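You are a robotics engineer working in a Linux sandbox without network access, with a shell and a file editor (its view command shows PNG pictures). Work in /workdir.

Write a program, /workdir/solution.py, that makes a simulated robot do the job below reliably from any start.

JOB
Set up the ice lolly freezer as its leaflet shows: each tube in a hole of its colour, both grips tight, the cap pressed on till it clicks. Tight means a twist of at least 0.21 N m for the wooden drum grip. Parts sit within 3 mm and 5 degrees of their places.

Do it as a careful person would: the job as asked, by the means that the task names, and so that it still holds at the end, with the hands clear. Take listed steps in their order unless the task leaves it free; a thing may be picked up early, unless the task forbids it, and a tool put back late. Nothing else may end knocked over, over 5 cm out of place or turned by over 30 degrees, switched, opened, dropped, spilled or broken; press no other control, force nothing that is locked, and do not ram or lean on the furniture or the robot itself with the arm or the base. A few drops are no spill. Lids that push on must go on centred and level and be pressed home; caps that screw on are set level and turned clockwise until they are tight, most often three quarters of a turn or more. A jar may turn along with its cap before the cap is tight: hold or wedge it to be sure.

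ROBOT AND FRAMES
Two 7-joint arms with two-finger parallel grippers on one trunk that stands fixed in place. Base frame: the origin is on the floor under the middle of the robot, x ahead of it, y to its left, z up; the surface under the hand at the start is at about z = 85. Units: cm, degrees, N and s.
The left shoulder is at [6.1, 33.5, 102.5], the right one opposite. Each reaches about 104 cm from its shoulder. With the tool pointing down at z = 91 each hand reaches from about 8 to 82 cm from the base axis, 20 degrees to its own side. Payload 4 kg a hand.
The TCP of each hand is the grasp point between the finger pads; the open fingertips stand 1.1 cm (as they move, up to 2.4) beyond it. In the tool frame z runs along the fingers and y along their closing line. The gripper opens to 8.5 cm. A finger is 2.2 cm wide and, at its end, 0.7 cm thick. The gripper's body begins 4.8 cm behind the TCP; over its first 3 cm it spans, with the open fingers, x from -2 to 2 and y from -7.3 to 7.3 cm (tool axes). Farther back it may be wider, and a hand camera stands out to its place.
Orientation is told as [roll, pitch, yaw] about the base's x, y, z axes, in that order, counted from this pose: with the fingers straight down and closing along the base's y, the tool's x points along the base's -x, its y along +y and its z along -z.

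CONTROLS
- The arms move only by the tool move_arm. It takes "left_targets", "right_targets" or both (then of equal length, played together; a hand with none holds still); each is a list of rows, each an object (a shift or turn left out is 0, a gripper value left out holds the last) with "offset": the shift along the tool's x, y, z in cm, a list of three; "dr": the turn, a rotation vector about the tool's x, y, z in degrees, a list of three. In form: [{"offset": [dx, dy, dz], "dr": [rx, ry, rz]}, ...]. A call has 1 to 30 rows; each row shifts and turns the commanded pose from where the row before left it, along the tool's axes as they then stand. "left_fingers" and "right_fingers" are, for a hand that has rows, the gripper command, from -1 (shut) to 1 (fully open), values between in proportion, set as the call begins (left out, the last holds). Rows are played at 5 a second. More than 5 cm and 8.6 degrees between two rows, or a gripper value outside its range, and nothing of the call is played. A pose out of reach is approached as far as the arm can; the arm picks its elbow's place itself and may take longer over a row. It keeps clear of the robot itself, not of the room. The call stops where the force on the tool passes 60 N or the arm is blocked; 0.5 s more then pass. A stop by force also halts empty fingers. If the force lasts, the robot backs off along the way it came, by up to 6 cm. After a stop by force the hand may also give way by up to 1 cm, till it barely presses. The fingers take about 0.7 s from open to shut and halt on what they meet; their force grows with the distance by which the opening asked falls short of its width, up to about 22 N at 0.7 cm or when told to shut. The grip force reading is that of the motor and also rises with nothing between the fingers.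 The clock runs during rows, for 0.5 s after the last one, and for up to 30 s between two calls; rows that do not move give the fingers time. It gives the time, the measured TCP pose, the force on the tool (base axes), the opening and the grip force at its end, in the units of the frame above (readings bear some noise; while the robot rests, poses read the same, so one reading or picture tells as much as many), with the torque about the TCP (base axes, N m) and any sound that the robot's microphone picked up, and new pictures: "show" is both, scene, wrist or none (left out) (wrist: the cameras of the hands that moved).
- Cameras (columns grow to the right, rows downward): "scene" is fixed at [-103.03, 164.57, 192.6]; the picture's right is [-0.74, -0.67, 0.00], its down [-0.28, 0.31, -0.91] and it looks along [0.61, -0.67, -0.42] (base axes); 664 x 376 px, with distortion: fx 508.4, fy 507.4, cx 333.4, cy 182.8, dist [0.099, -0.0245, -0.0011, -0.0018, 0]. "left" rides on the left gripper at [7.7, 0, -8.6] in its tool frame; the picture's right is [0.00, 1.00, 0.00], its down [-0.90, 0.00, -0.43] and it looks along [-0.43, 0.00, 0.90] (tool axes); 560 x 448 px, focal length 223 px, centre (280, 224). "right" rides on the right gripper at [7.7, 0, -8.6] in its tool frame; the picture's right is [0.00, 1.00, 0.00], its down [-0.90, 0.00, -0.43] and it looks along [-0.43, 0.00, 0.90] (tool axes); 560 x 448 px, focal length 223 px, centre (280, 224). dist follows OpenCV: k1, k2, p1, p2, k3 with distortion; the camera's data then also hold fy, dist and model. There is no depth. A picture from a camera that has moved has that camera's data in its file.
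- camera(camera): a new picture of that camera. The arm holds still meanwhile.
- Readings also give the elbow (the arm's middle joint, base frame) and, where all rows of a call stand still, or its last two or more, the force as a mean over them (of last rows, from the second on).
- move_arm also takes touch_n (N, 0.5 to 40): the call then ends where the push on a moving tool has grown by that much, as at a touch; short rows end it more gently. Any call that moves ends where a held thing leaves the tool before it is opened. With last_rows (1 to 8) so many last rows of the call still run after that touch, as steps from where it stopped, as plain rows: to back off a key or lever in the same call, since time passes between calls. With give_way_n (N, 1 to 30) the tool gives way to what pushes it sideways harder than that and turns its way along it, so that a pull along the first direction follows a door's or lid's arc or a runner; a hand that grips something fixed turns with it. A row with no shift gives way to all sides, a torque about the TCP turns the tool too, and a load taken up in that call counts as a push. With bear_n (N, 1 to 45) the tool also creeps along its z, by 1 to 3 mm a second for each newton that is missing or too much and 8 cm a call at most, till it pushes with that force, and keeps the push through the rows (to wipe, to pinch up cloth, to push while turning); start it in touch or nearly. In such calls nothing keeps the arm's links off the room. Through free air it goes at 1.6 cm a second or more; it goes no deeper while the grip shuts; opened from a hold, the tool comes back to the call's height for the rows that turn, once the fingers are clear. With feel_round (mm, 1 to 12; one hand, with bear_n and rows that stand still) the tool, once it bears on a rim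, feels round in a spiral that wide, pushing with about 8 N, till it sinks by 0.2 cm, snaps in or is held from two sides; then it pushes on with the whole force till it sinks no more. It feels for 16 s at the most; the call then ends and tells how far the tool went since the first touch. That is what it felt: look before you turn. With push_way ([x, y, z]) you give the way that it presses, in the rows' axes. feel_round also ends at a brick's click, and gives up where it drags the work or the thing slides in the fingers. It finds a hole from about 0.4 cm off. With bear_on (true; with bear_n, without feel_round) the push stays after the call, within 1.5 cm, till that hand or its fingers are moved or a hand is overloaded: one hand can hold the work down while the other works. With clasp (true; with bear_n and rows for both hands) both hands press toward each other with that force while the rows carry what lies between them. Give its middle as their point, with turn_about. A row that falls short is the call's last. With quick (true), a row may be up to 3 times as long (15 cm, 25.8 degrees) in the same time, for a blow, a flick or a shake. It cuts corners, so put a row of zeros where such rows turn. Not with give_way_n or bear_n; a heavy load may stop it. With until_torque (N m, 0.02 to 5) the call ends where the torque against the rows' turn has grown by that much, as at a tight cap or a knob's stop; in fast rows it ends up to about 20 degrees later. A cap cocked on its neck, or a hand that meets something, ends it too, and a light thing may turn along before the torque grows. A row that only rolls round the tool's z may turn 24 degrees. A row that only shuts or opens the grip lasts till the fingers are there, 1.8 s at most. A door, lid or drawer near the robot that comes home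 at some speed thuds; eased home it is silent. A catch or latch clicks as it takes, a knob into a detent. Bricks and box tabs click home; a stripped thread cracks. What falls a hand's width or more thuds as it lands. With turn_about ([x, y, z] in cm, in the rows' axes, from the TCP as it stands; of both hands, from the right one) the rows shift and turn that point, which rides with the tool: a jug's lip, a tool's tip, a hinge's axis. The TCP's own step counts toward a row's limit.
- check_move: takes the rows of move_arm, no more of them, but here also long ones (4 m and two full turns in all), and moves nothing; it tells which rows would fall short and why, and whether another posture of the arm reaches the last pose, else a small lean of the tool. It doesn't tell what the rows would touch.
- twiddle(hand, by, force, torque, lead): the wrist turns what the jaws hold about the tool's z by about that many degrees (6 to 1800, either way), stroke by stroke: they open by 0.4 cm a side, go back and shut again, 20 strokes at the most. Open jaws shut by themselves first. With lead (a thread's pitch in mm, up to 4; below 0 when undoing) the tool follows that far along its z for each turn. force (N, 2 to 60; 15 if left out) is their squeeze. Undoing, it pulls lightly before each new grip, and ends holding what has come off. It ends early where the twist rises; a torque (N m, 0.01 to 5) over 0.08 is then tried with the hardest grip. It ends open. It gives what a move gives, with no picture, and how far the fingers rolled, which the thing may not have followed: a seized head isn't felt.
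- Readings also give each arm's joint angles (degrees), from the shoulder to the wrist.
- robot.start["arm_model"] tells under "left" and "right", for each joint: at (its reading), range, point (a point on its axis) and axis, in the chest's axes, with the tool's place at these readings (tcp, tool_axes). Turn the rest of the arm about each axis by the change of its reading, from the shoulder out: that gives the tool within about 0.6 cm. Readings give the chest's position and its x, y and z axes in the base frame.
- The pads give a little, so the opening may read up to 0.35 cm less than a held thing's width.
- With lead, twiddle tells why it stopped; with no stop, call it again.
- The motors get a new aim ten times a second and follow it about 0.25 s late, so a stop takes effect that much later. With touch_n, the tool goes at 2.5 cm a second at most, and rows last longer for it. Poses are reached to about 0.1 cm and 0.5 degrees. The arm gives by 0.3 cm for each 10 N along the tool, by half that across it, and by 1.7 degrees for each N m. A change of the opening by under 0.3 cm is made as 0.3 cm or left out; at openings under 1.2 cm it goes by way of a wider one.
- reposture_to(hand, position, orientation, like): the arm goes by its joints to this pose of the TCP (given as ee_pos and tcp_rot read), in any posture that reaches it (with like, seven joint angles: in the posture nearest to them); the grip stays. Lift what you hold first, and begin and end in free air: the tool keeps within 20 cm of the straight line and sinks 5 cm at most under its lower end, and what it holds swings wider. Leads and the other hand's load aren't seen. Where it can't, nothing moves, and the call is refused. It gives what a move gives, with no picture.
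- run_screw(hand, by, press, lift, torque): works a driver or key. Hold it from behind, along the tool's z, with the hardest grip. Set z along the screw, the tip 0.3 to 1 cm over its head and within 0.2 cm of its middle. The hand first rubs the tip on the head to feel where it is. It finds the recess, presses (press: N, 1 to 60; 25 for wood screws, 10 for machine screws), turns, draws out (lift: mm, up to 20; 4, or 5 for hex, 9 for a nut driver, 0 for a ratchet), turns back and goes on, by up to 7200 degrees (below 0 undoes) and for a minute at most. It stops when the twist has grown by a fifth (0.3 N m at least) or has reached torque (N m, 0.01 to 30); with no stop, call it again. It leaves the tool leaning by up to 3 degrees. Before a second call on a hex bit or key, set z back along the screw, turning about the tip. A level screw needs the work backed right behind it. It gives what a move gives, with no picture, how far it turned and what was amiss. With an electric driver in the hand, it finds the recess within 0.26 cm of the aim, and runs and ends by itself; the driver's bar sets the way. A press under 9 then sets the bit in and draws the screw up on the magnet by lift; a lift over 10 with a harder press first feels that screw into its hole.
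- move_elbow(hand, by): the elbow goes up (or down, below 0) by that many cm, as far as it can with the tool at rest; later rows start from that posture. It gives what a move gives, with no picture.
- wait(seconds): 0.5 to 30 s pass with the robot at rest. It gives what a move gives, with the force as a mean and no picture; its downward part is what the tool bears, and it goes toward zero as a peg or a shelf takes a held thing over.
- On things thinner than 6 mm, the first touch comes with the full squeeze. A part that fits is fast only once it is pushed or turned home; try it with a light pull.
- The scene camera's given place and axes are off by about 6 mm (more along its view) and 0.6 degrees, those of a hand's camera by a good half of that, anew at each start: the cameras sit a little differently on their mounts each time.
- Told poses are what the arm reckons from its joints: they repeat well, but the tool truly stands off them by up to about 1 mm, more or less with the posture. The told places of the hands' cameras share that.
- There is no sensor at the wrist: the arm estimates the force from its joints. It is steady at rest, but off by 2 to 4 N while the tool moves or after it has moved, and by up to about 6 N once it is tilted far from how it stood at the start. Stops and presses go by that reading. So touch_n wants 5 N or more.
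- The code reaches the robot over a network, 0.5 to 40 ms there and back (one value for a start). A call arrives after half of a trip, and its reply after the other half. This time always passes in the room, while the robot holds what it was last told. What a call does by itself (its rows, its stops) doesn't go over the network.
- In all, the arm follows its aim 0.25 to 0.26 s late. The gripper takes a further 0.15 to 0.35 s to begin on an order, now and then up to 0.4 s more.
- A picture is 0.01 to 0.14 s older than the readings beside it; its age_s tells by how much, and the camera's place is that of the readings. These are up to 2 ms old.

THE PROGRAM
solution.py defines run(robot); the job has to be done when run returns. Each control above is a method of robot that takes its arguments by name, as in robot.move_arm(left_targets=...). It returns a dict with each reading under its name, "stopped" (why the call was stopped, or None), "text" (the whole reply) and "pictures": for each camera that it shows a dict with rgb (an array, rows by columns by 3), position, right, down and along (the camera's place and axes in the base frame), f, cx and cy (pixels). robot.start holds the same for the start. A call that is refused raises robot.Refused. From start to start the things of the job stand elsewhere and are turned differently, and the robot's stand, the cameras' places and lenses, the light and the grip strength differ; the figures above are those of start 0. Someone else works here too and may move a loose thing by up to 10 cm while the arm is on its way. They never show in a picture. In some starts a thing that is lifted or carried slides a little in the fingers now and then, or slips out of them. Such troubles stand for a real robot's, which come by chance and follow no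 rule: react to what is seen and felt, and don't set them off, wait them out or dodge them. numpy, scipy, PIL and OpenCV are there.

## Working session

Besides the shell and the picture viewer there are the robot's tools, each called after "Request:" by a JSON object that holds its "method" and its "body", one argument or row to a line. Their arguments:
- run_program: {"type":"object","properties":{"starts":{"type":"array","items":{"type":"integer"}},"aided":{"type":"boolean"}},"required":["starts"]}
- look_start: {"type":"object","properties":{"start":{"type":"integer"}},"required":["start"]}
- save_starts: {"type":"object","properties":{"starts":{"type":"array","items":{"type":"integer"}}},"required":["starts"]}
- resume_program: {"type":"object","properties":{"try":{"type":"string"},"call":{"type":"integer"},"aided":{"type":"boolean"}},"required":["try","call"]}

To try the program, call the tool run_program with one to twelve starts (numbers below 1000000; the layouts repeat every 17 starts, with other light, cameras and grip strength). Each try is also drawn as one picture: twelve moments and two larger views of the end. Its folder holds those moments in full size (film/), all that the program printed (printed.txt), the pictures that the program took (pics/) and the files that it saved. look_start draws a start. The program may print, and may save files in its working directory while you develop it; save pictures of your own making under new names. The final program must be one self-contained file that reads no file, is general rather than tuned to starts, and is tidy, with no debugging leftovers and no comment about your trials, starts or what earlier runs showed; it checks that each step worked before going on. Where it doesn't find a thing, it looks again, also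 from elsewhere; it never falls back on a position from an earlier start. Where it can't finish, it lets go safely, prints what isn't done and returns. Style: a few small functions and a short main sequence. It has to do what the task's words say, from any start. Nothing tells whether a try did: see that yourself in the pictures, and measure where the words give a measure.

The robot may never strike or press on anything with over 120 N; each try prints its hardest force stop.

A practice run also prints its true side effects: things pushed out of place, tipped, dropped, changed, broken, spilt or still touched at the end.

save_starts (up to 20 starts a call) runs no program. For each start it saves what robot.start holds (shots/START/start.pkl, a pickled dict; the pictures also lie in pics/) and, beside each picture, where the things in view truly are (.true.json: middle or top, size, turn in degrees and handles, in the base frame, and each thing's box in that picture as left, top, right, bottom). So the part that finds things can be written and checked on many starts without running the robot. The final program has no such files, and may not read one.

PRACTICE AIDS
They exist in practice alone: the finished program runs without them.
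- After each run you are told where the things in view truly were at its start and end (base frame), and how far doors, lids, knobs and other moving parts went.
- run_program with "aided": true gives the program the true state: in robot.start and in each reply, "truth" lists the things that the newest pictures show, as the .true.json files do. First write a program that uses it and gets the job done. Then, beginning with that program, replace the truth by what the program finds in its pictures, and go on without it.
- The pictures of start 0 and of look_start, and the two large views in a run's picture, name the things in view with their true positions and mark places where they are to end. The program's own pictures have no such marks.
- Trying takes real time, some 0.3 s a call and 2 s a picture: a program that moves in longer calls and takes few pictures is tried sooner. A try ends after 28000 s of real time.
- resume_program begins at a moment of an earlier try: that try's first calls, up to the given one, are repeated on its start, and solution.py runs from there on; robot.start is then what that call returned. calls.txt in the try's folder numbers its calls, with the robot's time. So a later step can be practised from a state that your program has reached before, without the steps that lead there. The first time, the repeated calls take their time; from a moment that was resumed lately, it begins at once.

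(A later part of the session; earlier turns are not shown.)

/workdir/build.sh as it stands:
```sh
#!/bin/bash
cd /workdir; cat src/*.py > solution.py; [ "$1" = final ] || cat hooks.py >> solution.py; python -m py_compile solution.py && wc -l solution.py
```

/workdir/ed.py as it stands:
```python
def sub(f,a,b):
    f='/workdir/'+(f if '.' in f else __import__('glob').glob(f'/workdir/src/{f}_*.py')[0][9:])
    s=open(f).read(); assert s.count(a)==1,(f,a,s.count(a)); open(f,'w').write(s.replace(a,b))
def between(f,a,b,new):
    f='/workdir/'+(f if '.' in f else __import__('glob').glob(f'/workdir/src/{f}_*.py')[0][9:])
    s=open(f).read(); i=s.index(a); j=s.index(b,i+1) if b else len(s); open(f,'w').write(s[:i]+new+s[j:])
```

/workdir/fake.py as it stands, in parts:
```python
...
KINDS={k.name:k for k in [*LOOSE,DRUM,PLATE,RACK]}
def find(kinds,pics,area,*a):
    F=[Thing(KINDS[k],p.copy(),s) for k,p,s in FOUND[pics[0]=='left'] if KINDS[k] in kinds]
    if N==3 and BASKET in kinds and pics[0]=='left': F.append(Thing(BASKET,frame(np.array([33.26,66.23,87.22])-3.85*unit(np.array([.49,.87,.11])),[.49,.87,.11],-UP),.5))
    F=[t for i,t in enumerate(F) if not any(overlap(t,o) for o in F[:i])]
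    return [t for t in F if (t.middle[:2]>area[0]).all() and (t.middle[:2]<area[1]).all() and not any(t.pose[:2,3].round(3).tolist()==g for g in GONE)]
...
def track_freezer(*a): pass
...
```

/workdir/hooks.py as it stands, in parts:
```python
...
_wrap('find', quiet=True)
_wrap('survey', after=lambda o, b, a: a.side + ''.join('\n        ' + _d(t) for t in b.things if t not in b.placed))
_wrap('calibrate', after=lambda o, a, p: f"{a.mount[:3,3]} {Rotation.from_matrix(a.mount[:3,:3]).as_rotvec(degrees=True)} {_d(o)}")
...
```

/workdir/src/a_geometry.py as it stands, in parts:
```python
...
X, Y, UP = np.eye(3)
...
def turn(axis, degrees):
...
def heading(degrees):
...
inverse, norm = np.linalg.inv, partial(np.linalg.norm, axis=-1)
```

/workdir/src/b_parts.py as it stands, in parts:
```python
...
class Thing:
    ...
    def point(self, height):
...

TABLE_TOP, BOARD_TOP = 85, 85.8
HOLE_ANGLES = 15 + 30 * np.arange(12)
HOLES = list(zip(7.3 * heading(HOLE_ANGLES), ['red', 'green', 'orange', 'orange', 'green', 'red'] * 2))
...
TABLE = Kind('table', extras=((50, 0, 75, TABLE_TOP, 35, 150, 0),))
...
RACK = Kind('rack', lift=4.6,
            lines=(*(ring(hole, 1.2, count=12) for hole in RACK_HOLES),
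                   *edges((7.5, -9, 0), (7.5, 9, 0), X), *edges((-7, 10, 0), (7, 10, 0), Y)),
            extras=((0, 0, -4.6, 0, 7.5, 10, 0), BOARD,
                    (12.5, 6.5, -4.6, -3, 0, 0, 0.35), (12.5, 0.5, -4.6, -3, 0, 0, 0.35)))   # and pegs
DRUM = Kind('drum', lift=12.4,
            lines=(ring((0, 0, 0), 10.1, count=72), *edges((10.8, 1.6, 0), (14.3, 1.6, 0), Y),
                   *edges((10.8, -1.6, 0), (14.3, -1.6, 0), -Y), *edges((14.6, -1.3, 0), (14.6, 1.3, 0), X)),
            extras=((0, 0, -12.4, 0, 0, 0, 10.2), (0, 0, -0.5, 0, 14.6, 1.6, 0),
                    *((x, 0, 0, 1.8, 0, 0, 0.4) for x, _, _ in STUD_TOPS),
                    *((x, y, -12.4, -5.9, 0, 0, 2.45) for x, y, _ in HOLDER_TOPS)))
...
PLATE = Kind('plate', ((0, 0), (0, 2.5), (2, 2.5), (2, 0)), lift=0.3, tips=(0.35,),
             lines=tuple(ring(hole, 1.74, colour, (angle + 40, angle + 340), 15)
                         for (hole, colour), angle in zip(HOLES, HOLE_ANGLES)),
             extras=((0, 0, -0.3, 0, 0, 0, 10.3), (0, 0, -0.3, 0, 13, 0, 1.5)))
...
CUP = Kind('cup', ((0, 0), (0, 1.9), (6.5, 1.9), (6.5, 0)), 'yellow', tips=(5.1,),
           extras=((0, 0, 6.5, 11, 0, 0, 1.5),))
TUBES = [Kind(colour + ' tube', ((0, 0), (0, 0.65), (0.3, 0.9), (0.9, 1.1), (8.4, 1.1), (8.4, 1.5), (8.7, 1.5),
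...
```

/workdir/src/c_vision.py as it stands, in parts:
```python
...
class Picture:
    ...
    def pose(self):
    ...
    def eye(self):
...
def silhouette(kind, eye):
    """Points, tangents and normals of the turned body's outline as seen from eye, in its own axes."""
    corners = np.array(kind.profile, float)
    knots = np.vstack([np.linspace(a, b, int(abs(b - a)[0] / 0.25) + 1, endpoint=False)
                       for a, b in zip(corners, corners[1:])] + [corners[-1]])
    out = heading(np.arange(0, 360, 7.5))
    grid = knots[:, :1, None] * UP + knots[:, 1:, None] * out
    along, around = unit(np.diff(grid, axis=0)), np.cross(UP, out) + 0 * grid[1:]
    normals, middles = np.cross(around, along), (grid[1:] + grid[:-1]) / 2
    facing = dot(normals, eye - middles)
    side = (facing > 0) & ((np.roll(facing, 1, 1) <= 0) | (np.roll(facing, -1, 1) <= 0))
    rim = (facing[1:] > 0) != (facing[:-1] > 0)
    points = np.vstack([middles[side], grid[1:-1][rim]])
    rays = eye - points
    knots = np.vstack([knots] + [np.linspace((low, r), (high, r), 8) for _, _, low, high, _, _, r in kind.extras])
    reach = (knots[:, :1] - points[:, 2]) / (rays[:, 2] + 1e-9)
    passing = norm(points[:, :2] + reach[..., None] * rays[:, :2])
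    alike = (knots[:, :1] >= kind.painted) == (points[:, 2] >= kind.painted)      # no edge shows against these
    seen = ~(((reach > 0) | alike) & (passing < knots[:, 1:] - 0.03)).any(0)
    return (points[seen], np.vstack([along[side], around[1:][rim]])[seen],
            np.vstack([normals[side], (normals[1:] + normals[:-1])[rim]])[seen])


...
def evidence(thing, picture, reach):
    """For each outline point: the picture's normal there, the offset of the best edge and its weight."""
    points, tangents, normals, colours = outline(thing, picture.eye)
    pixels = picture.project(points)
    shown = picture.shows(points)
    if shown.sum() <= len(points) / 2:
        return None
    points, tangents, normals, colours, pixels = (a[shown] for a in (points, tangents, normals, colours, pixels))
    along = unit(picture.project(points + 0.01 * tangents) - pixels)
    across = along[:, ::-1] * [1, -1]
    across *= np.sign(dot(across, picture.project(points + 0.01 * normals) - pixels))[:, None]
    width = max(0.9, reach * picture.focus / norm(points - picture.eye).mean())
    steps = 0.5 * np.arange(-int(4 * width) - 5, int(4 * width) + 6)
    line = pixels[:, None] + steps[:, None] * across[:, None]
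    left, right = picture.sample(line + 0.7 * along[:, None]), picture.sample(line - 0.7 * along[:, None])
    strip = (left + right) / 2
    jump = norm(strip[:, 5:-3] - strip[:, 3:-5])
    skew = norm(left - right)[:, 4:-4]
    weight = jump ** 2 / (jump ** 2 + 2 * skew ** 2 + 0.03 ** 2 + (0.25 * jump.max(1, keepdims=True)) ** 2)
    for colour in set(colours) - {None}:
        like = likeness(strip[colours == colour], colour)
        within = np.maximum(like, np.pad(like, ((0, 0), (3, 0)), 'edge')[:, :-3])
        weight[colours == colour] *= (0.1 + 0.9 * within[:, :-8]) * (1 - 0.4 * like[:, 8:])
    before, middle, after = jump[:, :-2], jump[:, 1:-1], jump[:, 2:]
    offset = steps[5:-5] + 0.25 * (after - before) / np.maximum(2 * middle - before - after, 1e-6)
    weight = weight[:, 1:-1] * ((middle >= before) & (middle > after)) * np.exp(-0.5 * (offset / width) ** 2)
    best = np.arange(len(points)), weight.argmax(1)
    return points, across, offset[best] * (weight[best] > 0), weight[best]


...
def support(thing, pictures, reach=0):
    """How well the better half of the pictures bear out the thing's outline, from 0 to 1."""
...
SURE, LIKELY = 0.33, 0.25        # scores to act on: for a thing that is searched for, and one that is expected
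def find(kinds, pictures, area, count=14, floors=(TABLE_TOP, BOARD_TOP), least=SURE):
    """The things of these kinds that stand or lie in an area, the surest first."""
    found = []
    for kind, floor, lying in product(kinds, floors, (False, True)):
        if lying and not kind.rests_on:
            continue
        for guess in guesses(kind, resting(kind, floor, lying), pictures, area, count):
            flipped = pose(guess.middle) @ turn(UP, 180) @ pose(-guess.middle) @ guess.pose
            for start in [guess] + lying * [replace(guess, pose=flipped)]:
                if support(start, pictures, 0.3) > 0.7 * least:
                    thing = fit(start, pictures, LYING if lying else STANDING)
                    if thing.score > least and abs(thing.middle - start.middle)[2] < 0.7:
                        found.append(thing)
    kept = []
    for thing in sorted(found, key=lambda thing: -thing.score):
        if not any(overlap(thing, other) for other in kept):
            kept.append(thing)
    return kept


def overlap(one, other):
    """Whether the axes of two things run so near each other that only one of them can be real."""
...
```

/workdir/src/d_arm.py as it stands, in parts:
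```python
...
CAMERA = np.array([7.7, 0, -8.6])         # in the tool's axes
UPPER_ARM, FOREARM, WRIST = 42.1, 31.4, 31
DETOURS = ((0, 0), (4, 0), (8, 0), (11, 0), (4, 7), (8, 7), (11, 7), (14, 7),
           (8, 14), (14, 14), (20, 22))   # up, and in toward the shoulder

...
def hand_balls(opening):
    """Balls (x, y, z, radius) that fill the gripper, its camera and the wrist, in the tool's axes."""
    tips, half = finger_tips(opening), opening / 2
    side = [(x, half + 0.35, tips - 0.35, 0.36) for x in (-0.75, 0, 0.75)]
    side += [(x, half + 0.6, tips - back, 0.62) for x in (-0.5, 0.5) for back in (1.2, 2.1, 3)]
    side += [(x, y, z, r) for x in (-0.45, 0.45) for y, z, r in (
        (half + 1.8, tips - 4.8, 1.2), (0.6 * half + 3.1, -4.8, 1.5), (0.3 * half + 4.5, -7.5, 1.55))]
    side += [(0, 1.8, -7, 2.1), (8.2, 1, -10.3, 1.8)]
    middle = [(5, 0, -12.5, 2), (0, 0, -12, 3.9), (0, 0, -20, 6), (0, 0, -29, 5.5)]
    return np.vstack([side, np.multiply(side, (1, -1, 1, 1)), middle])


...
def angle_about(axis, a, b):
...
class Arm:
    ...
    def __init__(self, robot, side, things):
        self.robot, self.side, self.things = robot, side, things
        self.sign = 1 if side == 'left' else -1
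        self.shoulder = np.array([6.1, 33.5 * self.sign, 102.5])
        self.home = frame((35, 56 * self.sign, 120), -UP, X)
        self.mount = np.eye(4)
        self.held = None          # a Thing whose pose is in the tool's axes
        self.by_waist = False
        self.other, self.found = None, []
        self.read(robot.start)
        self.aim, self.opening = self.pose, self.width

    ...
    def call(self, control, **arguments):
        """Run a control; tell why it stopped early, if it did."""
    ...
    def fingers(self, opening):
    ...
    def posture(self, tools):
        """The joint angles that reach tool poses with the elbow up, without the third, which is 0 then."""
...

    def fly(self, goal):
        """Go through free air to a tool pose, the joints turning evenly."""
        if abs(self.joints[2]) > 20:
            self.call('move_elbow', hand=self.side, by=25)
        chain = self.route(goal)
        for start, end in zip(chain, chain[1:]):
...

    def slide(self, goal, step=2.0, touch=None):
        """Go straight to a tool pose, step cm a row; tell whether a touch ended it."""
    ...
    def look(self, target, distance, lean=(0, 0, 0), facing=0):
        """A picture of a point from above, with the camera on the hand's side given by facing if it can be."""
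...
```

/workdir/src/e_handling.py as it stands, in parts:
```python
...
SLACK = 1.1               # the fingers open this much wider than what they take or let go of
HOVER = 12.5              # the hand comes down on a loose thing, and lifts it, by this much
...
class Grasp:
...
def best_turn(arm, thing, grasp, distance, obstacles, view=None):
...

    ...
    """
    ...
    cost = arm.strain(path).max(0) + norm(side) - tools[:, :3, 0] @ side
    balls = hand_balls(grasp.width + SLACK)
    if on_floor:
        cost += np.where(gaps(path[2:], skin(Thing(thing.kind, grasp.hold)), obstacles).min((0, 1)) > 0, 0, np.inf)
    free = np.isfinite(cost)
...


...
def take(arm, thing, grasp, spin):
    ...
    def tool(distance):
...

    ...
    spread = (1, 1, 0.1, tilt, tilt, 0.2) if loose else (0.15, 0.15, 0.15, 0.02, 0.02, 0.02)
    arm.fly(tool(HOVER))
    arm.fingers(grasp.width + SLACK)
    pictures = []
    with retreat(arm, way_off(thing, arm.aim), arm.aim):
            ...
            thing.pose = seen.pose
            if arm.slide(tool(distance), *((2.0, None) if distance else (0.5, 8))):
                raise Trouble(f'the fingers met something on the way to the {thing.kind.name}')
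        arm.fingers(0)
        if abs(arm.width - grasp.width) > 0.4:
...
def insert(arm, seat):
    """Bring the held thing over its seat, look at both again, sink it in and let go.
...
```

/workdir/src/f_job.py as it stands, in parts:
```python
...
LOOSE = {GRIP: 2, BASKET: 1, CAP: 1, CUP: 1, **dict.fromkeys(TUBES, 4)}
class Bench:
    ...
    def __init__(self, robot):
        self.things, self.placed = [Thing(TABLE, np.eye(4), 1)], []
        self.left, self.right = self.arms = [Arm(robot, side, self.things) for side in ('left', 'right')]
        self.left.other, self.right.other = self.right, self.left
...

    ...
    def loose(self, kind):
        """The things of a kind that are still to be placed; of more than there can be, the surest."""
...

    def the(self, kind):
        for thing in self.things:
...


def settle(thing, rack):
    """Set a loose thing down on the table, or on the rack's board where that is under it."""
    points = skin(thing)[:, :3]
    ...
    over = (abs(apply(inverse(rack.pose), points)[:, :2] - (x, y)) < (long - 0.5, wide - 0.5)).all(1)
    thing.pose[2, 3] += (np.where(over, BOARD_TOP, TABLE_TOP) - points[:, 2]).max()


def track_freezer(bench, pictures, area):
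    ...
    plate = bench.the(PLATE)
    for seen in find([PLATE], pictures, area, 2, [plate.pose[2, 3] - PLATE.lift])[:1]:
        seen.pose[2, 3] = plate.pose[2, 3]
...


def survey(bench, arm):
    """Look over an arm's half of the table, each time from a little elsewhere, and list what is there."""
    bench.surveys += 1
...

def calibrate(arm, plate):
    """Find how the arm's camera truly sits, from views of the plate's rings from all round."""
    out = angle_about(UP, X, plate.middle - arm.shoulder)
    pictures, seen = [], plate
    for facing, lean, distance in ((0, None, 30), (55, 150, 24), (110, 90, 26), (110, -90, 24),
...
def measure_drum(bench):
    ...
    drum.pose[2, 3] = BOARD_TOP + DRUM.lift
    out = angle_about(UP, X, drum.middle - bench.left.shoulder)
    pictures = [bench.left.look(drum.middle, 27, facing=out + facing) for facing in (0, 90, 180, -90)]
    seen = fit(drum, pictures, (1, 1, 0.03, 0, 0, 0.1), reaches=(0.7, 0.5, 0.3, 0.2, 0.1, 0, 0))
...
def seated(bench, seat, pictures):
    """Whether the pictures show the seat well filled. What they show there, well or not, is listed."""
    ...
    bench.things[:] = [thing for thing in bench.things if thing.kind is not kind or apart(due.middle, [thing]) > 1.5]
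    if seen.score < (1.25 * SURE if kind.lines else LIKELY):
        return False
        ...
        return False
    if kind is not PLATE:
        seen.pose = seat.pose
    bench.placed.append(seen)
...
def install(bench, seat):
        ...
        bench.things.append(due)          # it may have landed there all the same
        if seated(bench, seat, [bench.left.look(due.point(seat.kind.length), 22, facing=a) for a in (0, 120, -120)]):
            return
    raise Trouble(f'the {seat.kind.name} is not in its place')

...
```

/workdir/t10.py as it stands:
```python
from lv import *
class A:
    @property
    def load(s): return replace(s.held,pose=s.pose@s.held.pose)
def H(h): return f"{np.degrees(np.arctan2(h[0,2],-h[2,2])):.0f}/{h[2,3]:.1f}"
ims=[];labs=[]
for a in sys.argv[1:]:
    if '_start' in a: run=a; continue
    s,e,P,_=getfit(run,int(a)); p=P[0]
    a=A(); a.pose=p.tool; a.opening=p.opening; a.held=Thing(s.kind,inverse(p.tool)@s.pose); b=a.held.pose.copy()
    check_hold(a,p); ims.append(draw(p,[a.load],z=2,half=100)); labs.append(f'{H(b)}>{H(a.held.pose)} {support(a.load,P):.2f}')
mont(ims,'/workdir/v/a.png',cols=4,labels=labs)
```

View /workdir/v/a.png

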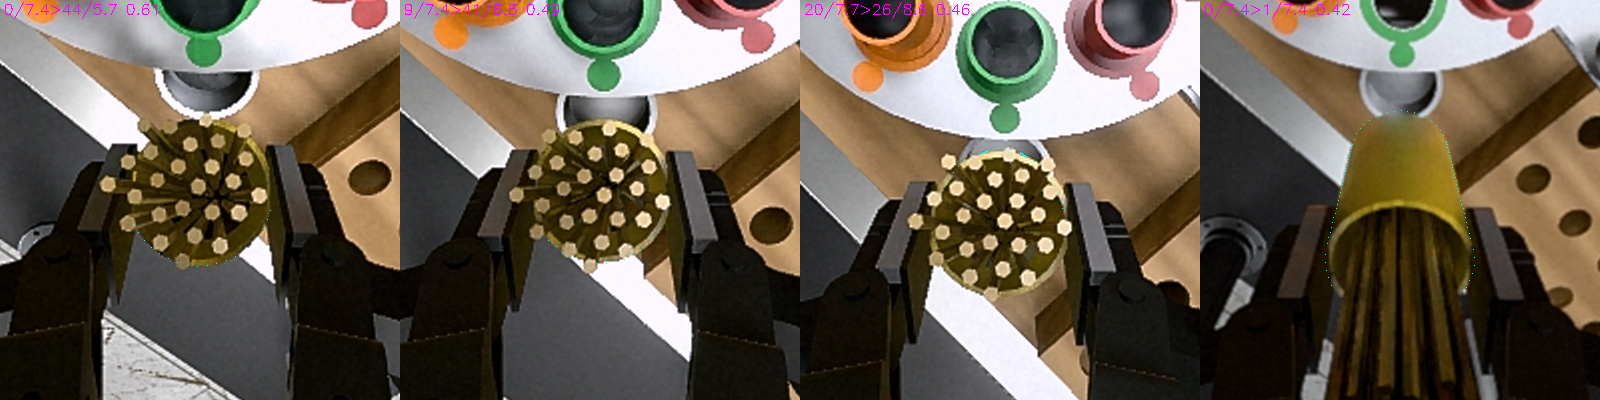

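```bash
cd /workdir; export OMP_NUM_THREADS=1; python - <<'E'
from ed import *
sub('c',"""    knots = np.vstack([knots] + [np.linspace((low, r), (high, r), 8) for _, _, low, high, _, _, r in kind.extras])
""","""    sticks = [np.linspace((low, r), (high, 0.6 * r), 8) for _, _, low, high, _, _, r in kind.extras]
    knots = np.vstack([knots, *sticks])
""")
sub('c',"if shown.sum() <= len(points) / 2:","if shown.sum() < max(len(points) / 2, 8):")

# elbow
sub('d',"""    def fly(self, goal):
        \"\"\"Go through free air to a tool pose, the joints turning evenly.\"\"\"
        if abs(self.joints[2]) > 20:
            self.call('move_elbow', hand=self.side, by=25)
""","""    def raise_elbow(self):
        \"\"\"Bring the arm back toward the posture that moves are planned in, if it has drifted from it.\"\"\"
        _, lean, twist, *_ = self.joints
        if abs(twist) > 60 and lean < 15:
            if self.pose[2, 3] > FREE_AIR and not self.held:
                like = np.insert(self.posture(self.pose) * (-self.sign, 1, 1, self.sign, 1, self.sign), 2, 0)
                with suppress(self.robot.Refused):
                    self.call('reposture_to', hand=self.side, position=list(self.reply[self.side + '_ee_pos']),
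                              orientation=list(self.reply[self.side + '_tcp_rot']), like=like.tolist())
                self.aim = self.pose
        elif abs(twist) > 20:
            self.call('move_elbow', hand=self.side, by=25)

    def fly(self, goal):
        \"\"\"Go through free air to a tool pose, the joints turning evenly.\"\"\"
        self.raise_elbow()
""")
sub('d',"UPPER_ARM, FOREARM, WRIST = 42.1, 31.4, 31\n","UPPER_ARM, FOREARM, WRIST = 42.1, 31.4, 31\nFREE_AIR = 109            # above this height the hand may swing\n")
sub('d',"        self.other, self.found = None, []\n","        self.other, self.found = None, []\n        self.tried = []           # tool poses at which it has reached for loose things\n")
sub('d',"    side += [(0, 1.8, -7, 2.1), (8.2, 1, -10.3, 1.8)]\n","    side += [(x, y, -5.8, 1.15) for x in (-1.1, 1.1) for y in (0.75, 2.5)] + [(0, 1.8, -7, 2.1), (8.2, 1, -10.3, 1.8)]\n")

# take
sub('e',"""    balls = hand_balls(grasp.width + SLACK)
    if on_floor:""","""    cost += sum(abs(tools - tool).max((1, 2)) < 0.6 for tool in arm.tried)
    balls = hand_balls(grasp.width + SLACK)
    if on_floor:""")
sub('e',"""            if arm.slide(tool(distance), *((2.0, None) if distance else (0.5, 8))):
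                raise""","""            arm.slide(tool(distance), *((2.0, None) if distance else (0.5, 8)))
            if norm((arm.aim - tool(distance))[:3, 3]) > 0.6:
                raise""")
sub('e',"""    arm.fly(tool(HOVER))
    arm.fingers(grasp.width + SLACK)
    pictures = []""","""    arm.tried += loose * [tool(0)]
    arm.fly(tool(HOVER))
    arm.fingers(grasp.width + SLACK)
    pictures = []""")

# seat check
between('f',"    if seen.score < (1.25 * SURE if kind.lines else LIKELY):","    if kind is not PLATE:\n        seen.pose","""    if sorted(support(seen, [picture]) for picture in pictures)[-2] < (1.25 * SURE if kind.lines else 0.8 * LIKELY):
        return False
    bench.things.append(seen)
    off = seen.middle - due.middle
    if norm(off[:2]) > 0.45 or not -1.2 < off[2] < 0.45 or seen.pose[2, 2] < np.cos(np.radians(1.2)):
        return False
""")
sub('f',"""        if seated(bench, seat, [bench.left.look(due.point(seat.kind.length), 22, facing=a) for a in (0, 120, -120)]):
            return
""","""        pictures = [bench.left.look(due.point(seat.kind.length), 22, 0.55 * heading(a + 180), a) for a in (0, 100, -100)]
        if seated(bench, seat, pictures):
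            return
""")
E
grep -n "def look" -A14 src/d_arm.py; python t10.py 016_start0 155 163 179 018_start36 118
```

```text
221:    def look(self, target, distance, lean=(0, 0, 0), facing=0):
222-        """A picture of a point from above, with the camera on the hand's side given by facing if it can be."""
223-        self.other.park()
224-        tilts, turns = np.mgrid[0:55:5, -180:180:15].reshape(2, -1)
225-        z = unit(np.tan(np.radians(tilts))[:, None] * unit((target - self.shoulder) * (1, 1, 0)) + lean - UP)
226-        tools = frame(target - distance * z, z, heading(facing + turns)) @ pose(-CAMERA)
227-        cost = 0.03 * tilts + 0.01 * abs(turns) + self.strain(tools)
228-        cost += crowding(tools, hand_balls(self.opening) + (0, 0, 0, 1.5), self.obstacles())
229-        if np.isinf(cost.min()):
230-            raise Trouble('a place cannot be looked at')
231-        self.fly(tools[cost.argmin()])
232-        return self.picture()
233-
```

View /workdir/v/a.png

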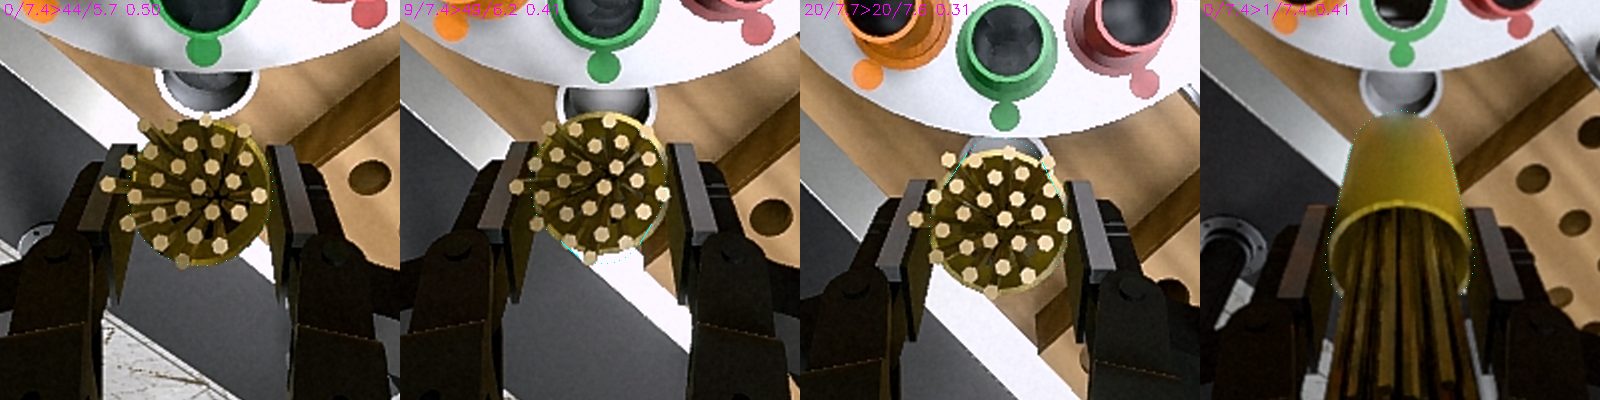

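```bash
cd /workdir; for r in runs/01[2-8]*; do grep -v '^ *$' $r/printed.txt | grep -B3 "left the fingers" | grep move_ | sed -E "s/ F \[[^]]*\]//; s/ q \[[^]]*\]//; s/ +/ /g" | cut -c1-230 | sed "s|^|${r:5} |"; done; grep -h "check_hold" runs/01[78]*/printed.txt | python -c "
import sys,re
for l in sys.stdin:
    m=re.findall(r'lean (\S+) foot \[([^\]]*)\]',l)
    a,b=[(float(x),[float(v) for v in y.split()]) for x,y in m]
    if abs(a[0]-b[0])>2.5 and abs(a[0]-b[0])<350 or max(abs(u-v) for u,v in zip(a[1],b[1]))>0.35: print(l.strip()[:140])
"
```

```text
018_start41 [861] l move_a 1 {'left_fingers': -1.0} [23.42 -7.44 97.19] w 2.29
018_start41 [863] l move_a 7 [ 23.39 -7.42 105.89] w 0.0 stopped in row 5 (left hand): the held thing left the tool; the commanded pose is now the measured one
018_start41 [864] l move_a 2 [ 23.39 -7.41 109.84] w 0.0
018_start43 [303] r move_a 1 {'right_fingers': -1.0} [51.25 17.3 88.61] w 2.76
018_start43 [304] r move_a 7 [53.65 14.28 95.5 ] w 0.0 stopped in row 5 (right hand): the held thing left the tool; the commanded pose is now the measured one
018_start43 [305] r move_a 3 [55.09 12.42 99.62] w 0.0
[1747] check_hold #146 cup lean 7.6 foot [-0.53  0.1   7.16] -> lean 9.1 foot [-0.68  0.08  7.59] s0.32 (0.3s)
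[1962] check_hold #157 cup lean 1.9 foot [-0.05  0.09  7.3 ] -> lean 4.4 foot [-0.26  0.07  7.19] s0.34 (0.2s)
[2198] check_hold #170 cup lean 3.0 foot [-0.17  0.09  7.3 ] -> lean 6.6 foot [-0.53  0.09  7.22] s0.32 (0.2s)
[661] check_hold #38 basket lean -0.3 foot [0.04 0.   8.86] -> lean -1.0 foot [-0.03  0.02  9.31] s0.39 (0.5s)
[706] check_hold #45 cap lean -10.2 foot [0.26 0.   2.9 ] -> lean -7.5 foot [0.22 0.01 2.7 ] s0.53 (0.2s)
[1014] check_hold #83 green tube lean 90.0 foot [-5.51  0.    1.34] -> lean 92.8 foot [-5.34  0.09  1.23] s0.64 (0.6s)
[1327] check_hold #110 orange tube lean -90.4 foot [5.56 0.   1.38] -> lean -89.8 foot [ 5.51 -0.01  1.82] s0.51 (0.4s)
[1359] check_hold #113 orange tube lean -0.1 foot [ 0.01  0.   11.48] -> lean -2.5 foot [ 0.38 -0.02 11.49] s0.48 (0.5s)
```

```bash
cd /workdir; export OMP_NUM_THREADS=1; python - <<'E'
from ed import *
sub('d',"""    def look(self, target,""","""    def bearing(self, point):
        return angle_about(UP, X, point - self.shoulder)

    def look(self, target,""")
sub('f',"    out = angle_about(UP, X, plate.middle - arm.shoulder)\n","    out = arm.bearing(plate.middle)\n")
sub('f',"    out = angle_about(UP, X, drum.middle - bench.left.shoulder)\n","    out = bench.left.bearing(drum.middle)\n")
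sub('f',"""        pictures = [bench.left.look(due.point(seat.kind.length), 22, 0.55 * heading(a + 180), a) for a in (0, 100, -100)]
        if seated(bench, seat, pictures):
""","""        top, out = due.point(seat.kind.length), bench.left.bearing(due.middle)
        if seated(bench, seat, [bench.left.look(top, 24, 0.55 * heading(out + a), out) for a in (100, 0, -100)]):
""")
sub('b',"""           extras=((0, 0, 6.5, 11, 0, 0, 1.5),))""","""           extras=((0, 0, 6.5, 11, 0, 0, 1.5),), rests_on=((0, 1.9), (6.5, 1.9)), waists=(2, 1.3))""")
between('c',"def find(kinds","        for guess in guesses","""def find(kinds, pictures, area, rests, count=14, least=SURE):
    \"\"\"The things of these kinds in an area, the surest first. rests: pairs of a floor and whether they lie on it.\"\"\"
    found = []
    for kind, (floor, lying) in product(kinds, rests):
        if lying and not kind.rests_on:
            continue
""")
sub('f',"find([PLATE], pictures, area, 2, [plate.pose[2, 3] - PLATE.lift])","find([PLATE], pictures, area, [(plate.pose[2, 3] - PLATE.lift, False)], 2)")
between('f',"def survey(","def calibrate(",'''def survey(bench, arm, thorough=False):
    """Look over an arm's half of the table, each time from a little elsewhere, and list what is there.

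    A thorough search also takes in faint things, and things that lie on top of the rack or the plate.
    """
    bench.surveys += 1
    rows, half = ((10, 34, 58), (24, 78)) if arm is bench.left else ((10, -14, -38), (-55, 24))
    spots = [(32, y) for y in rows] + [(52, y) for y in rows[::-1]]
    arm.fingers(8.5)
    pictures = [arm.look((x, y, TABLE_TOP) + 3 * heading(137 * bench.surveys), 39) for x, y in spots]
    rests = [*product((TABLE_TOP, BOARD_TOP), (False, True))] + thorough * [(RACK_TOP, True), (PLATE_TOP, True)]
    found = find(LOOSE, pictures, [(10, half[0]), (68, half[1])], rests, least=LIKELY if thorough else SURE)
    area = (15, min(rows) - 15), (65, max(rows) + 15)
    if arm is bench.left and bench.placed:
        track_freezer(bench, pictures, area)
    else:
        for kind in (DRUM, PLATE) if arm is bench.left else (RACK,):
            found += find([kind], pictures, area, [(BOARD_TOP, False)], 2)[:1]
    bench.take_stock(arm, found)


''')
sub('f',"""    def the(self, kind):""",'''    def take_stock(self, arm, found):
        """List what an arm has found in place of what it found before. What once proved wrong counts less."""
        self.refuted += [thing for thing in self.things if not thing.score]
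        self.things[:] = [thing for thing in self.things
                          if thing in self.placed or thing.score and thing not in arm.found] + found
        arm.found = found
        for thing in found:
            thing.score *= 0.6 ** sum(old.kind is thing.kind and overlap(thing, old) for old in self.refuted)
            if thing.kind is RACK:
                thing.pose = thing.pose @ turn(UP, 180 * (thing.pose[0, 0] < 0))
                thing.pose[2, 3] = RACK_TOP
        for thing, rack in product([thing for thing in found if thing.kind in LOOSE], self.things):
            if rack.kind is RACK:
                settle(thing, rack)
        self.things[:] = [thing for thing in self.things if thing.score > SURE or thing in self.placed
                          or thing in self.loose(thing.kind)]

    def the(self, kind):''')
sub('f',"        self.things, self.placed = [Thing(TABLE, np.eye(4), 1)], []\n","        self.things, self.placed, self.refuted = [Thing(TABLE, np.eye(4), 1)], [], []\n")
sub('f','''    """Set a loose thing down on the table, or on the rack's board where that is under it."""''','''    """Set a loose thing that is near them down on the table, or on the rack's board where that is under it."""''')
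sub('f',"""    thing.pose[2, 3] += (np.where(over, BOARD_TOP, TABLE_TOP) - points[:, 2]).max()
""","""    rise = (np.where(over, BOARD_TOP, TABLE_TOP) - points[:, 2]).max()
    thing.pose[2, 3] += rise * (rise > -2)
""")
sub('f',"                    survey(bench, arm)\n","                    survey(bench, arm, thorough=attempt > 1)\n")
sub('b',"TABLE_TOP, BOARD_TOP = 85, 85.8\n","TABLE_TOP, BOARD_TOP, RACK_TOP, PLATE_TOP = 85, 85.8, 90.4, 98.6\n")
sub('fake.py',"def find(kinds,pics,area,*a):","def find(kinds,pics,area,*a,**k):")
E
python fake.py 0 1 2 3 4 5 6 7 8 > o1 & python fake.py 9 10 11 12 13 14 15 16 > o2; wait; cat o1 o2 | cut -c1-260
```

```text
The freezer is set up.
0 l l r:gri~-90/0.5 l:gri0/0.4 l l:cap0/0.6 l l l l l l l l l l l r:ora~90/0.5 l:ora0/0.1 r cpu 21 calls 372 travel 715
The freezer is set up.
1 l l r:gri~-75/0.6 l:gri0/0.3 l:bas~60/0.1 l l l l l>1.2 l l l l l l l r:ora~-90/0.7 l:ora0/0.1 l cpu 17 calls 358 travel 714
The freezer is set up.
2 l r:gri~90/0.7 l:gri0/0.4 r:gri~-90/0.7 l:gri0/0.4 l r l l l l l l r:gre~90/0.8 l:gre0/0.1 r:gre~-120/0.9 l:gre~0/0.1 l l r r r cpu 25 calls 397 travel 782
The freezer is set up.
3 l r:gri~90/0.6 l:gri0/0.4 r:gri~-90/0.6 l:gri0/0.4 l:bas~90/0.3 r:bas20/0.0 l l l l l l l l l l l l l r cpu 24 calls 382 travel 731
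The freezer is set up.
4 l r:gri~-90/0.5 l:gri0/0.4 r:gri~-90/0.7 l:gri0/0.4 l l l l l>1.2 l l l l r:gre~-90/0.7 l:gre0/0.1 l l l r l cpu 23 calls 384 travel 758
The freezer is set up.
5 l r:gri~-90/0.5 l:gri0/0.4 r(RACK) r:gri~90/0.8 l:gri-30/1.9 l l l l l>1.2 l l l l l l l l r r cpu 27 calls 390 travel 768
The freezer is set up.
6 l r:gri~-90/0.5 l:gri0/0.4 r:gri~90/0.6 l:gri0/0.4 l l:cap0/0.5 r r r r r l l r l l r r r cpu 22 calls 378 travel 724
The freezer is set up.
7 l l r:gri~90/0.6 l:gri0/0.4 l l l l l>1.2 l l l l r:gre~90/0.7 l:gre0/0.1 l l l r:ora~-90/0.6 l:ora0/0.1 r cpu 20 calls 384 travel 737
The freezer is set up.
8 l r:gri~-75/0.9 l:gri0/0.7 r:gri~-90/0.5 l:gri0/0.4 l l:cap0/0.5 l l l l l l r r l l r r:ora~-90/0.6 l:ora0/0.1 r cpu 25 calls 383 travel 746
The freezer is set up.
9 l r:gri~120/0.5 l:gri~0/0.1 r:gri~105/1.3 l:gri0/0.2 l l l l l>1.2 l>1.2 l l l l l l l r:ora~90/0.6 l:ora0/0.1 l cpu 21 calls 384 travel 741
The freezer is set up.
10 l r:gri~-90/1.1 l:gri0/0.4 r:gri~-105/1.0 l:gri0/0.7 l l l l l>1.2 r:red~105/0.6 l:red20/0.0 l l l r l l l r l cpu 28 calls 385 travel 763
The freezer is set up.
11 l r:gri~-90/0.5 l:gri0/0.4 r:gri~-75/1.0 l:gri0/0.3 l l l l l>1.2 l l l l r:gre~90/0.6 l:gre0/0.1 l l l l l cpu 23 calls 385 travel 756
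The freezer is set up.
12 l r:gri~-75/0.5 l:gri0/0.3 r:gri~105/0.5 l:gri-30/1.2 l l:cap0/0.6 l l l>1.2 l l l r:gre~90/0.6 l:gre0/0.1 r:gre~-90/0.6 l:gre0/0.1 l l l l l cpu 23 calls 395 travel 774
The freezer is set up.
13 l r:gri~-90/0.9 l:gri0/0.4 r:gri~105/0.8 l:gri0/0.2 l l r l r:red~90/1.1 l:red20/0.0 r:red~-75/0.7 l:red20/0.1 l l l r l l l r r cpu 27 calls 397 travel 781
The freezer is set up.
14 l r:gri~90/0.6 l:gri0/0.4 r:gri~105/0.7 l:gri0/0.2 l l l l l l:red30/0.0 l l l l l l l r:ora~90/0.5 l:ora0/0.1 l cpu 17 calls 365 travel 716
The freezer is set up.
15 l r:gri~90/0.6 l:gri0/0.4 r:gri~-90/3.2 l:gri0/0.3 l l l [1.5 grip] l l l l l l l l l l l r cpu 21 calls 375 travel 722
The freezer is set up.
16 l r:gri~-90/0.5 l:gri0/0.4 r:gri~-75/0.7 l:gri0/0.7 l l l l l>1.2 l>1.2 l l l l l l l l l cpu 18 calls 373 travel 730
```

```bash
cd /workdir; sed -i "s/_wrap('survey', after=lambda o, b, a: /_wrap('survey', after=lambda o, b, a, *k: /" hooks.py; ./build.sh
```

```text
1374 solution.py
```

Request:
{"method": "run_program", "body": {
  "starts": [45,46,47,48,49,50,53,57,59,60]
}}

```text
start 45: the program ran to its end; ended at 1787 s after 930 calls; force stops 0; side effects: none; picture: runs/019_start45/film.png
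truly, at the start (base frame, cm): ice lolly drum middle [34.9, 23.0, 92.9], turned -90.0 degrees; tube plate middle [40.5, 51.0, 86.9], turned -90.0 degrees; red lolly tube middle [23.0, 2.5, 91.3], turned -90.0 degrees; green lolly tube middle [28.0, 2.5, 91.3], turned -90.0 degrees; orange lolly tube middle [33.0, 2.5, 91.3], turned -90.0 degrees; orange lolly tube middle [47.7, -7.1, 91.3], turned 49.0 degrees; green lolly tube middle [28.0, -2.5, 91.3], turned -90.0 degrees; red lolly tube middle [23.0, -2.5, 91.3], turned -90.0 degrees; red lolly tube middle [49.5, -13.2, 91.3], turned -28.0 degrees; green lolly tube middle [39.1, -22.2, 86.3], turned -154.0 degrees; orange lolly tube middle [33.0, -7.5, 91.3], turned -90.0 degrees; orange lolly tube middle [33.0, -12.5, 91.3], turned -90.0 degrees; green lolly tube middle [42.8, -18.3, 90.5], turned 166.0 degrees; red lolly tube middle [23.0, -12.5, 91.3], turned -90.0 degrees; salt basket middle [25.2, 59.2, 89.6], turned -156.0 degrees; yellow stick cup middle [38.7, -10.5, 91.3], turned 31.0 degrees
truly, at the end (base frame, cm): ice lolly drum middle [34.9, 23.0, 92.9], turned -90.0 degrees; tube plate middle [35.4, 23.1, 99.4], turned 90.0 degrees; red lolly tube middle [33.5, 30.2, 95.6], turned 94.0 degrees; orange lolly tube middle [42.3, 21.2, 95.6], turned -92.0 degrees; orange lolly tube middle [28.4, 21.3, 95.6], turned 134.0 degrees; green lolly tube middle [40.5, 17.9, 95.6], turned -165.0 degrees; red lolly tube middle [37.4, 30.1, 95.6], turned -47.0 degrees; red lolly tube middle [33.4, 16.2, 95.6], turned 42.0 degrees; green lolly tube middle [30.2, 18.0, 95.6], turned 133.0 degrees; orange lolly tube middle [28.3, 25.0, 95.6], turned 111.0 degrees; green lolly tube middle [30.2, 28.3, 95.6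], turned -122.0 degrees; red lolly tube middle [37.2, 16.1, 95.6], turned 166.0 degrees; salt basket middle [35.5, 23.0, 98.4], turned -53.0 degrees; yellow stick cup middle [26.5, 14.2, 95.7], turned -113.0 degrees; wooden drum grip middle [35.5, 10.0, 102.5], turned 169.0 degrees; wooden drum grip middle [35.5, 36.0, 102.5], turned -166.0 degrees
                                                                                                                                                                                                                                                                                                                                                                                                                                                                                                                                                                                                                                                                                                                                                                                                                                                                                                                                                                                                                                                                                                                                                                                                                                                                                                                                                                                                                                                                                                                                                                                                                                                                                                                                                                                                                                                                                                                                                                                                                                                                                                                                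                                                                                                                                                                                                                                                                                                                                                                                                                                                        
END 1786.7

start 46: the program ran to its end; ended at 650 s after 257 calls; force stops 0; side effects: none; picture: runs/019_start46/film.png
truly, at the start (base frame, cm): ice lolly drum middle [34.9, 23.0, 92.9], turned -90.0 degrees; tube plate middle [40.5, 51.0, 86.9], turned -90.0 degrees; red lolly tube middle [23.0, 2.5, 91.3], turned -90.0 degrees; green lolly tube middle [28.0, 2.5, 91.3], turned -90.0 degrees; orange lolly tube middle [33.0, 2.5, 91.3], turned -90.0 degrees; orange lolly tube middle [48.8, -7.8, 91.3], turned -15.0 degrees; green lolly tube middle [38.0, -23.6, 86.3], turned 180.0 degrees; red lolly tube middle [23.0, -2.5, 91.3], turned -90.0 degrees; red lolly tube middle [23.0, -7.5, 91.3], turned -90.0 degrees; green lolly tube middle [31.5, -22.5, 86.3], turned 3.0 degrees; orange lolly tube middle [50.4, -14.4, 91.3], turned -28.0 degrees; orange lolly tube middle [39.1, 2.6, 91.3], turned 101.0 degrees; green lolly tube middle [28.0, -12.5, 91.3], turned -90.0 degrees; red lolly tube middle [28.0, -7.5, 91.3], turned -17.0 degrees; salt basket middle [23.7, 55.0, 89.6], turned -90.0 degrees; yellow stick cup middle [40.6, -10.1, 91.3], turned 94.0 degrees
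truly, at the end (base frame, cm): ice lolly drum middle [34.9, 23.0, 92.9], turned -90.0 degrees; tube plate middle [40.5, 51.0, 86.9], turned -90.0 degrees; red lolly tube middle [23.0, 2.5, 91.3], turned -90.0 degrees; green lolly tube middle [28.0, 2.5, 91.3], turned -90.0 degrees; orange lolly tube middle [33.0, 2.5, 91.3], turned -90.0 degrees; orange lolly tube middle [48.8, -7.8, 91.3], turned -15.0 degrees; green lolly tube middle [38.0, -23.6, 86.3], turned 180.0 degrees; red lolly tube middle [23.0, -2.5, 91.3], turned -90.0 degrees; red lolly tube middle [23.0, -7.5, 91.3], turned -90.0 degrees; green lolly tube middle [31.5, -22.5, 86.3], turned 3.0 degrees; orange lolly tube middle [50.4, -14.4, 91.3], turned -28.0 degrees; orange lolly tube middle [39.1, 2.6, 91.3], turned 101.0 degrees; green lolly tube middle [28.0, -12.5, 91.3], turned -90.0 degrees; red lolly tube middle [28.0, -7.5, 91.3], turned -17.0 degrees; salt basket middle [23.7, 55.0, 89.6], turned -90.0 degrees; yellow stick cup middle [40.6, -10.1, 91.3], turned 94.0 degrees
                                                                                                                                                                                                                                                                                                                                                                                                                                                                                                                                                                                                                                                                                                                                                                                                                                                                                                                                                                                                                                                                                                                                                                                                                                                                                                                                                                                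                                                                                                                                                                                                                                                                                                                                                                                                                                                                                                                                                                                                                                                                                                                                                                                                                                                                                                                                                                                                                                                                                                                                                                                                         
END 650.4

start 47: the program ran to its end; ended at 2035 s after 1047 calls; force stops 0; side effects: none; picture: runs/019_start47/film.png
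truly, at the start (base frame, cm): ice lolly drum middle [39.9, 13.0, 92.9], turned -90.0 degrees; tube plate middle [45.5, 41.0, 86.9], turned -90.0 degrees; red lolly tube middle [40.1, -32.4, 86.3], turned 17.0 degrees; green lolly tube middle [33.0, -7.5, 91.3], turned -90.0 degrees; orange lolly tube middle [38.0, -7.5, 91.3], turned -90.0 degrees; orange lolly tube middle [38.0, -12.5, 91.3], turned -90.0 degrees; green lolly tube middle [33.0, -12.5, 91.3], turned -90.0 degrees; red lolly tube middle [55.0, -21.0, 91.3], turned 46.0 degrees; red lolly tube middle [35.5, -32.5, 86.3], turned -161.0 degrees; green lolly tube middle [33.0, -17.5, 91.3], turned -90.0 degrees; orange lolly tube middle [38.0, -17.5, 91.3], turned -90.0 degrees; orange lolly tube middle [38.0, -22.5, 91.3], turned -90.0 degrees; green lolly tube middle [44.7, -28.2, 90.5], turned -84.0 degrees; red lolly tube middle [28.0, -22.5, 91.3], turned -90.0 degrees; salt basket middle [30.8, 50.4, 89.6], turned -16.0 degrees; yellow stick cup middle [47.8, -20.5, 91.3], turned 10.0 degrees
truly, at the end (base frame, cm): ice lolly drum middle [39.9, 13.0, 92.9], turned -90.0 degrees; tube plate middle [40.6, 13.0, 99.4], turned 90.0 degrees; red lolly tube middle [38.8, 5.9, 95.6], turned -178.0 degrees; green lolly tube middle [45.7, 7.7, 95.6], turned -115.0 degrees; orange lolly tube middle [47.5, 11.0, 95.6], turned -140.0 degrees; green lolly tube middle [45.7, 18.2, 95.6], turned -132.0 degrees; red lolly tube middle [42.6, 6.0, 95.6], turned -14.0 degrees; red lolly tube middle [38.7, 19.9, 95.6], turned 60.0 degrees; green lolly tube middle [35.5, 18.2, 95.6], turned 110.0 degrees; orange lolly tube middle [33.5, 14.7, 95.6], turned 30.0 degrees; orange lolly tube middle [33.6, 11.2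, 95.6], turned -69.0 degrees; green lolly tube middle [35.5, 7.7, 95.6], turned 132.0 degrees; salt basket middle [40.6, 13.1, 98.4], turned 101.0 degrees; yellow stick cup middle [31.7, 4.2, 95.7], turned 120.0 degrees; wooden drum grip middle [40.5, 0.0, 102.5], turned 18.0 degrees; wooden drum grip middle [40.5, 26.0, 102.5], turned -168.0 degrees
                                                                                                                                                                                                                                                                                                                                                                                                                                                                                                                                                                                                                                                                                                                                                                                                                                                                                                                                                                                                                                                                                                                                                                                                                                                                                                                                                                                                                                                                                                                                                                                                                                                                                                                                                                                                                                                                                                                                                                                                                                                                                                                              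                                                                                                                                                                                                                                                                                                                                                                                                                                                          
END 2035.3

start 48: the program ran to its end; ended at 1473 s after 638 calls; force stops 0; side effects: none; picture: runs/019_start48/film.png
truly, at the start (base frame, cm): ice lolly drum middle [46.7, 14.8, 92.9], turned -178.0 degrees; tube plate middle [50.5, 46.0, 86.9], turned -90.0 degrees; red lolly tube middle [33.0, -2.5, 91.3], turned -90.0 degrees; green lolly tube middle [38.0, -2.5, 91.3], turned -90.0 degrees; orange lolly tube middle [43.0, -2.5, 91.3], turned -90.0 degrees; orange lolly tube middle [48.2, -11.6, 91.3], turned -123.0 degrees; green lolly tube middle [38.0, -7.5, 91.3], turned -90.0 degrees; red lolly tube middle [33.0, -7.5, 91.3], turned -90.0 degrees; red lolly tube middle [33.0, -12.5, 91.3], turned -90.0 degrees; green lolly tube middle [38.0, -12.5, 91.3], turned -90.0 degrees; orange lolly tube middle [56.9, -14.8, 91.3], turned -149.0 degrees; orange lolly tube middle [44.3, -27.5, 86.3], turned 177.0 degrees; green lolly tube middle [38.0, -17.5, 91.3], turned -90.0 degrees; red lolly tube middle [49.7, -23.2, 90.5], turned 13.0 degrees; salt basket middle [34.9, 52.7, 89.6], turned 39.0 degrees; yellow stick cup middle [51.0, -17.0, 91.3], turned -90.0 degrees
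truly, at the end (base frame, cm): ice lolly drum middle [46.7, 14.8, 92.9], turned -178.0 degrees; tube plate middle [46.7, 14.2, 99.4], turned 1.0 degrees; red lolly tube middle [33.0, -2.5, 91.3], turned -90.0 degrees; green lolly tube middle [38.0, -2.5, 91.3], turned -90.0 degrees; orange lolly tube middle [43.0, -2.5, 91.3], turned -90.0 degrees; orange lolly tube middle [48.2, -11.6, 91.3], turned -123.0 degrees; green lolly tube middle [38.0, -7.5, 91.3], turned -90.0 degrees; red lolly tube middle [33.0, -7.5, 91.3], turned -90.0 degrees; red lolly tube middle [33.0, -12.5, 91.3], turned -90.0 degrees; green lolly tube middle [38.0, -12.5, 91.3], turned -90.0 degrees; orange lolly tube middle [56.9, -14.8, 91.3], turned -149.0 degrees; orange lolly tube middle [44.3, -27.5, 86.3], turned 177.0 degrees; green lolly tube middle [38.0, -17.5, 91.3], turned -90.0 degrees; red lolly tube middle [49.7, -23.2, 90.5], turned 13.0 degrees; salt basket middle [46.8, 14.1, 98.4], turned -106.0 degrees; yellow stick cup middle [51.0, -17.0, 91.3], turned -90.0 degrees
                                                                                                                                                                                                                                                                                                                                                                                                                                                                                                                                                                                                                                                                                                                                                                                                                                                                                                                                                                                                                                                                                                                                                                                                                                                                                                                                                                     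                                                                                                                                                                                                                                                                                                                                                                                                                                                                                                                                                                                                                                                                                                                                                                                                                                                                                                                                                                                                                                                                                                                                                                                                                   
END 1472.7

start 49: the program ran to its end; ended at 647 s after 257 calls; force stops 0; side effects: none; picture: runs/019_start49/film.png
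truly, at the start (base frame, cm): ice lolly drum middle [44.9, 23.0, 92.9], turned -90.0 degrees; tube plate middle [50.5, 51.0, 86.9], turned -90.0 degrees; red lolly tube middle [48.6, 4.0, 91.3], turned -80.0 degrees; green lolly tube middle [38.0, 2.5, 91.3], turned -90.0 degrees; orange lolly tube middle [43.0, 2.5, 91.3], turned -90.0 degrees; orange lolly tube middle [43.0, -2.5, 91.3], turned -90.0 degrees; green lolly tube middle [38.0, -2.5, 91.3], turned -90.0 degrees; red lolly tube middle [50.4, -7.9, 91.3], turned -52.0 degrees; red lolly tube middle [43.9, -18.2, 90.5], turned -37.0 degrees; green lolly tube middle [38.0, -7.5, 91.3], turned -90.0 degrees; orange lolly tube middle [57.0, -14.3, 91.3], turned 138.0 degrees; orange lolly tube middle [43.0, -12.5, 91.3], turned -90.0 degrees; green lolly tube middle [38.0, -12.5, 91.3], turned -90.0 degrees; red lolly tube middle [37.2, -18.3, 90.5], turned 90.0 degrees; salt basket middle [33.7, 55.0, 89.6], turned -90.0 degrees; yellow stick cup middle [49.3, -15.3, 91.3], turned 91.0 degrees
truly, at the end (base frame, cm): ice lolly drum middle [44.9, 23.0, 92.9], turned -90.0 degrees; tube plate middle [50.5, 51.0, 86.9], turned -90.0 degrees; red lolly tube middle [48.6, 4.0, 91.3], turned -80.0 degrees; green lolly tube middle [38.0, 2.5, 91.3], turned -90.0 degrees; orange lolly tube middle [43.0, 2.5, 91.3], turned -90.0 degrees; orange lolly tube middle [43.0, -2.5, 91.3], turned -90.0 degrees; green lolly tube middle [38.0, -2.5, 91.3], turned -90.0 degrees; red lolly tube middle [50.4, -7.9, 91.3], turned -52.0 degrees; red lolly tube middle [43.9, -18.2, 90.5], turned -37.0 degrees; green lolly tube middle [38.0, -7.5, 91.3], turned -90.0 degrees; orange lolly tube middle [57.0, -14.3, 91.3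], turned 138.0 degrees; orange lolly tube middle [43.0, -12.5, 91.3], turned -90.0 degrees; green lolly tube middle [38.0, -12.5, 91.3], turned -90.0 degrees; red lolly tube middle [37.2, -18.3, 90.5], turned 90.0 degrees; salt basket middle [33.7, 55.0, 89.6], turned -90.0 degrees; yellow stick cup middle [49.3, -15.3, 91.3], turned 91.0 degrees
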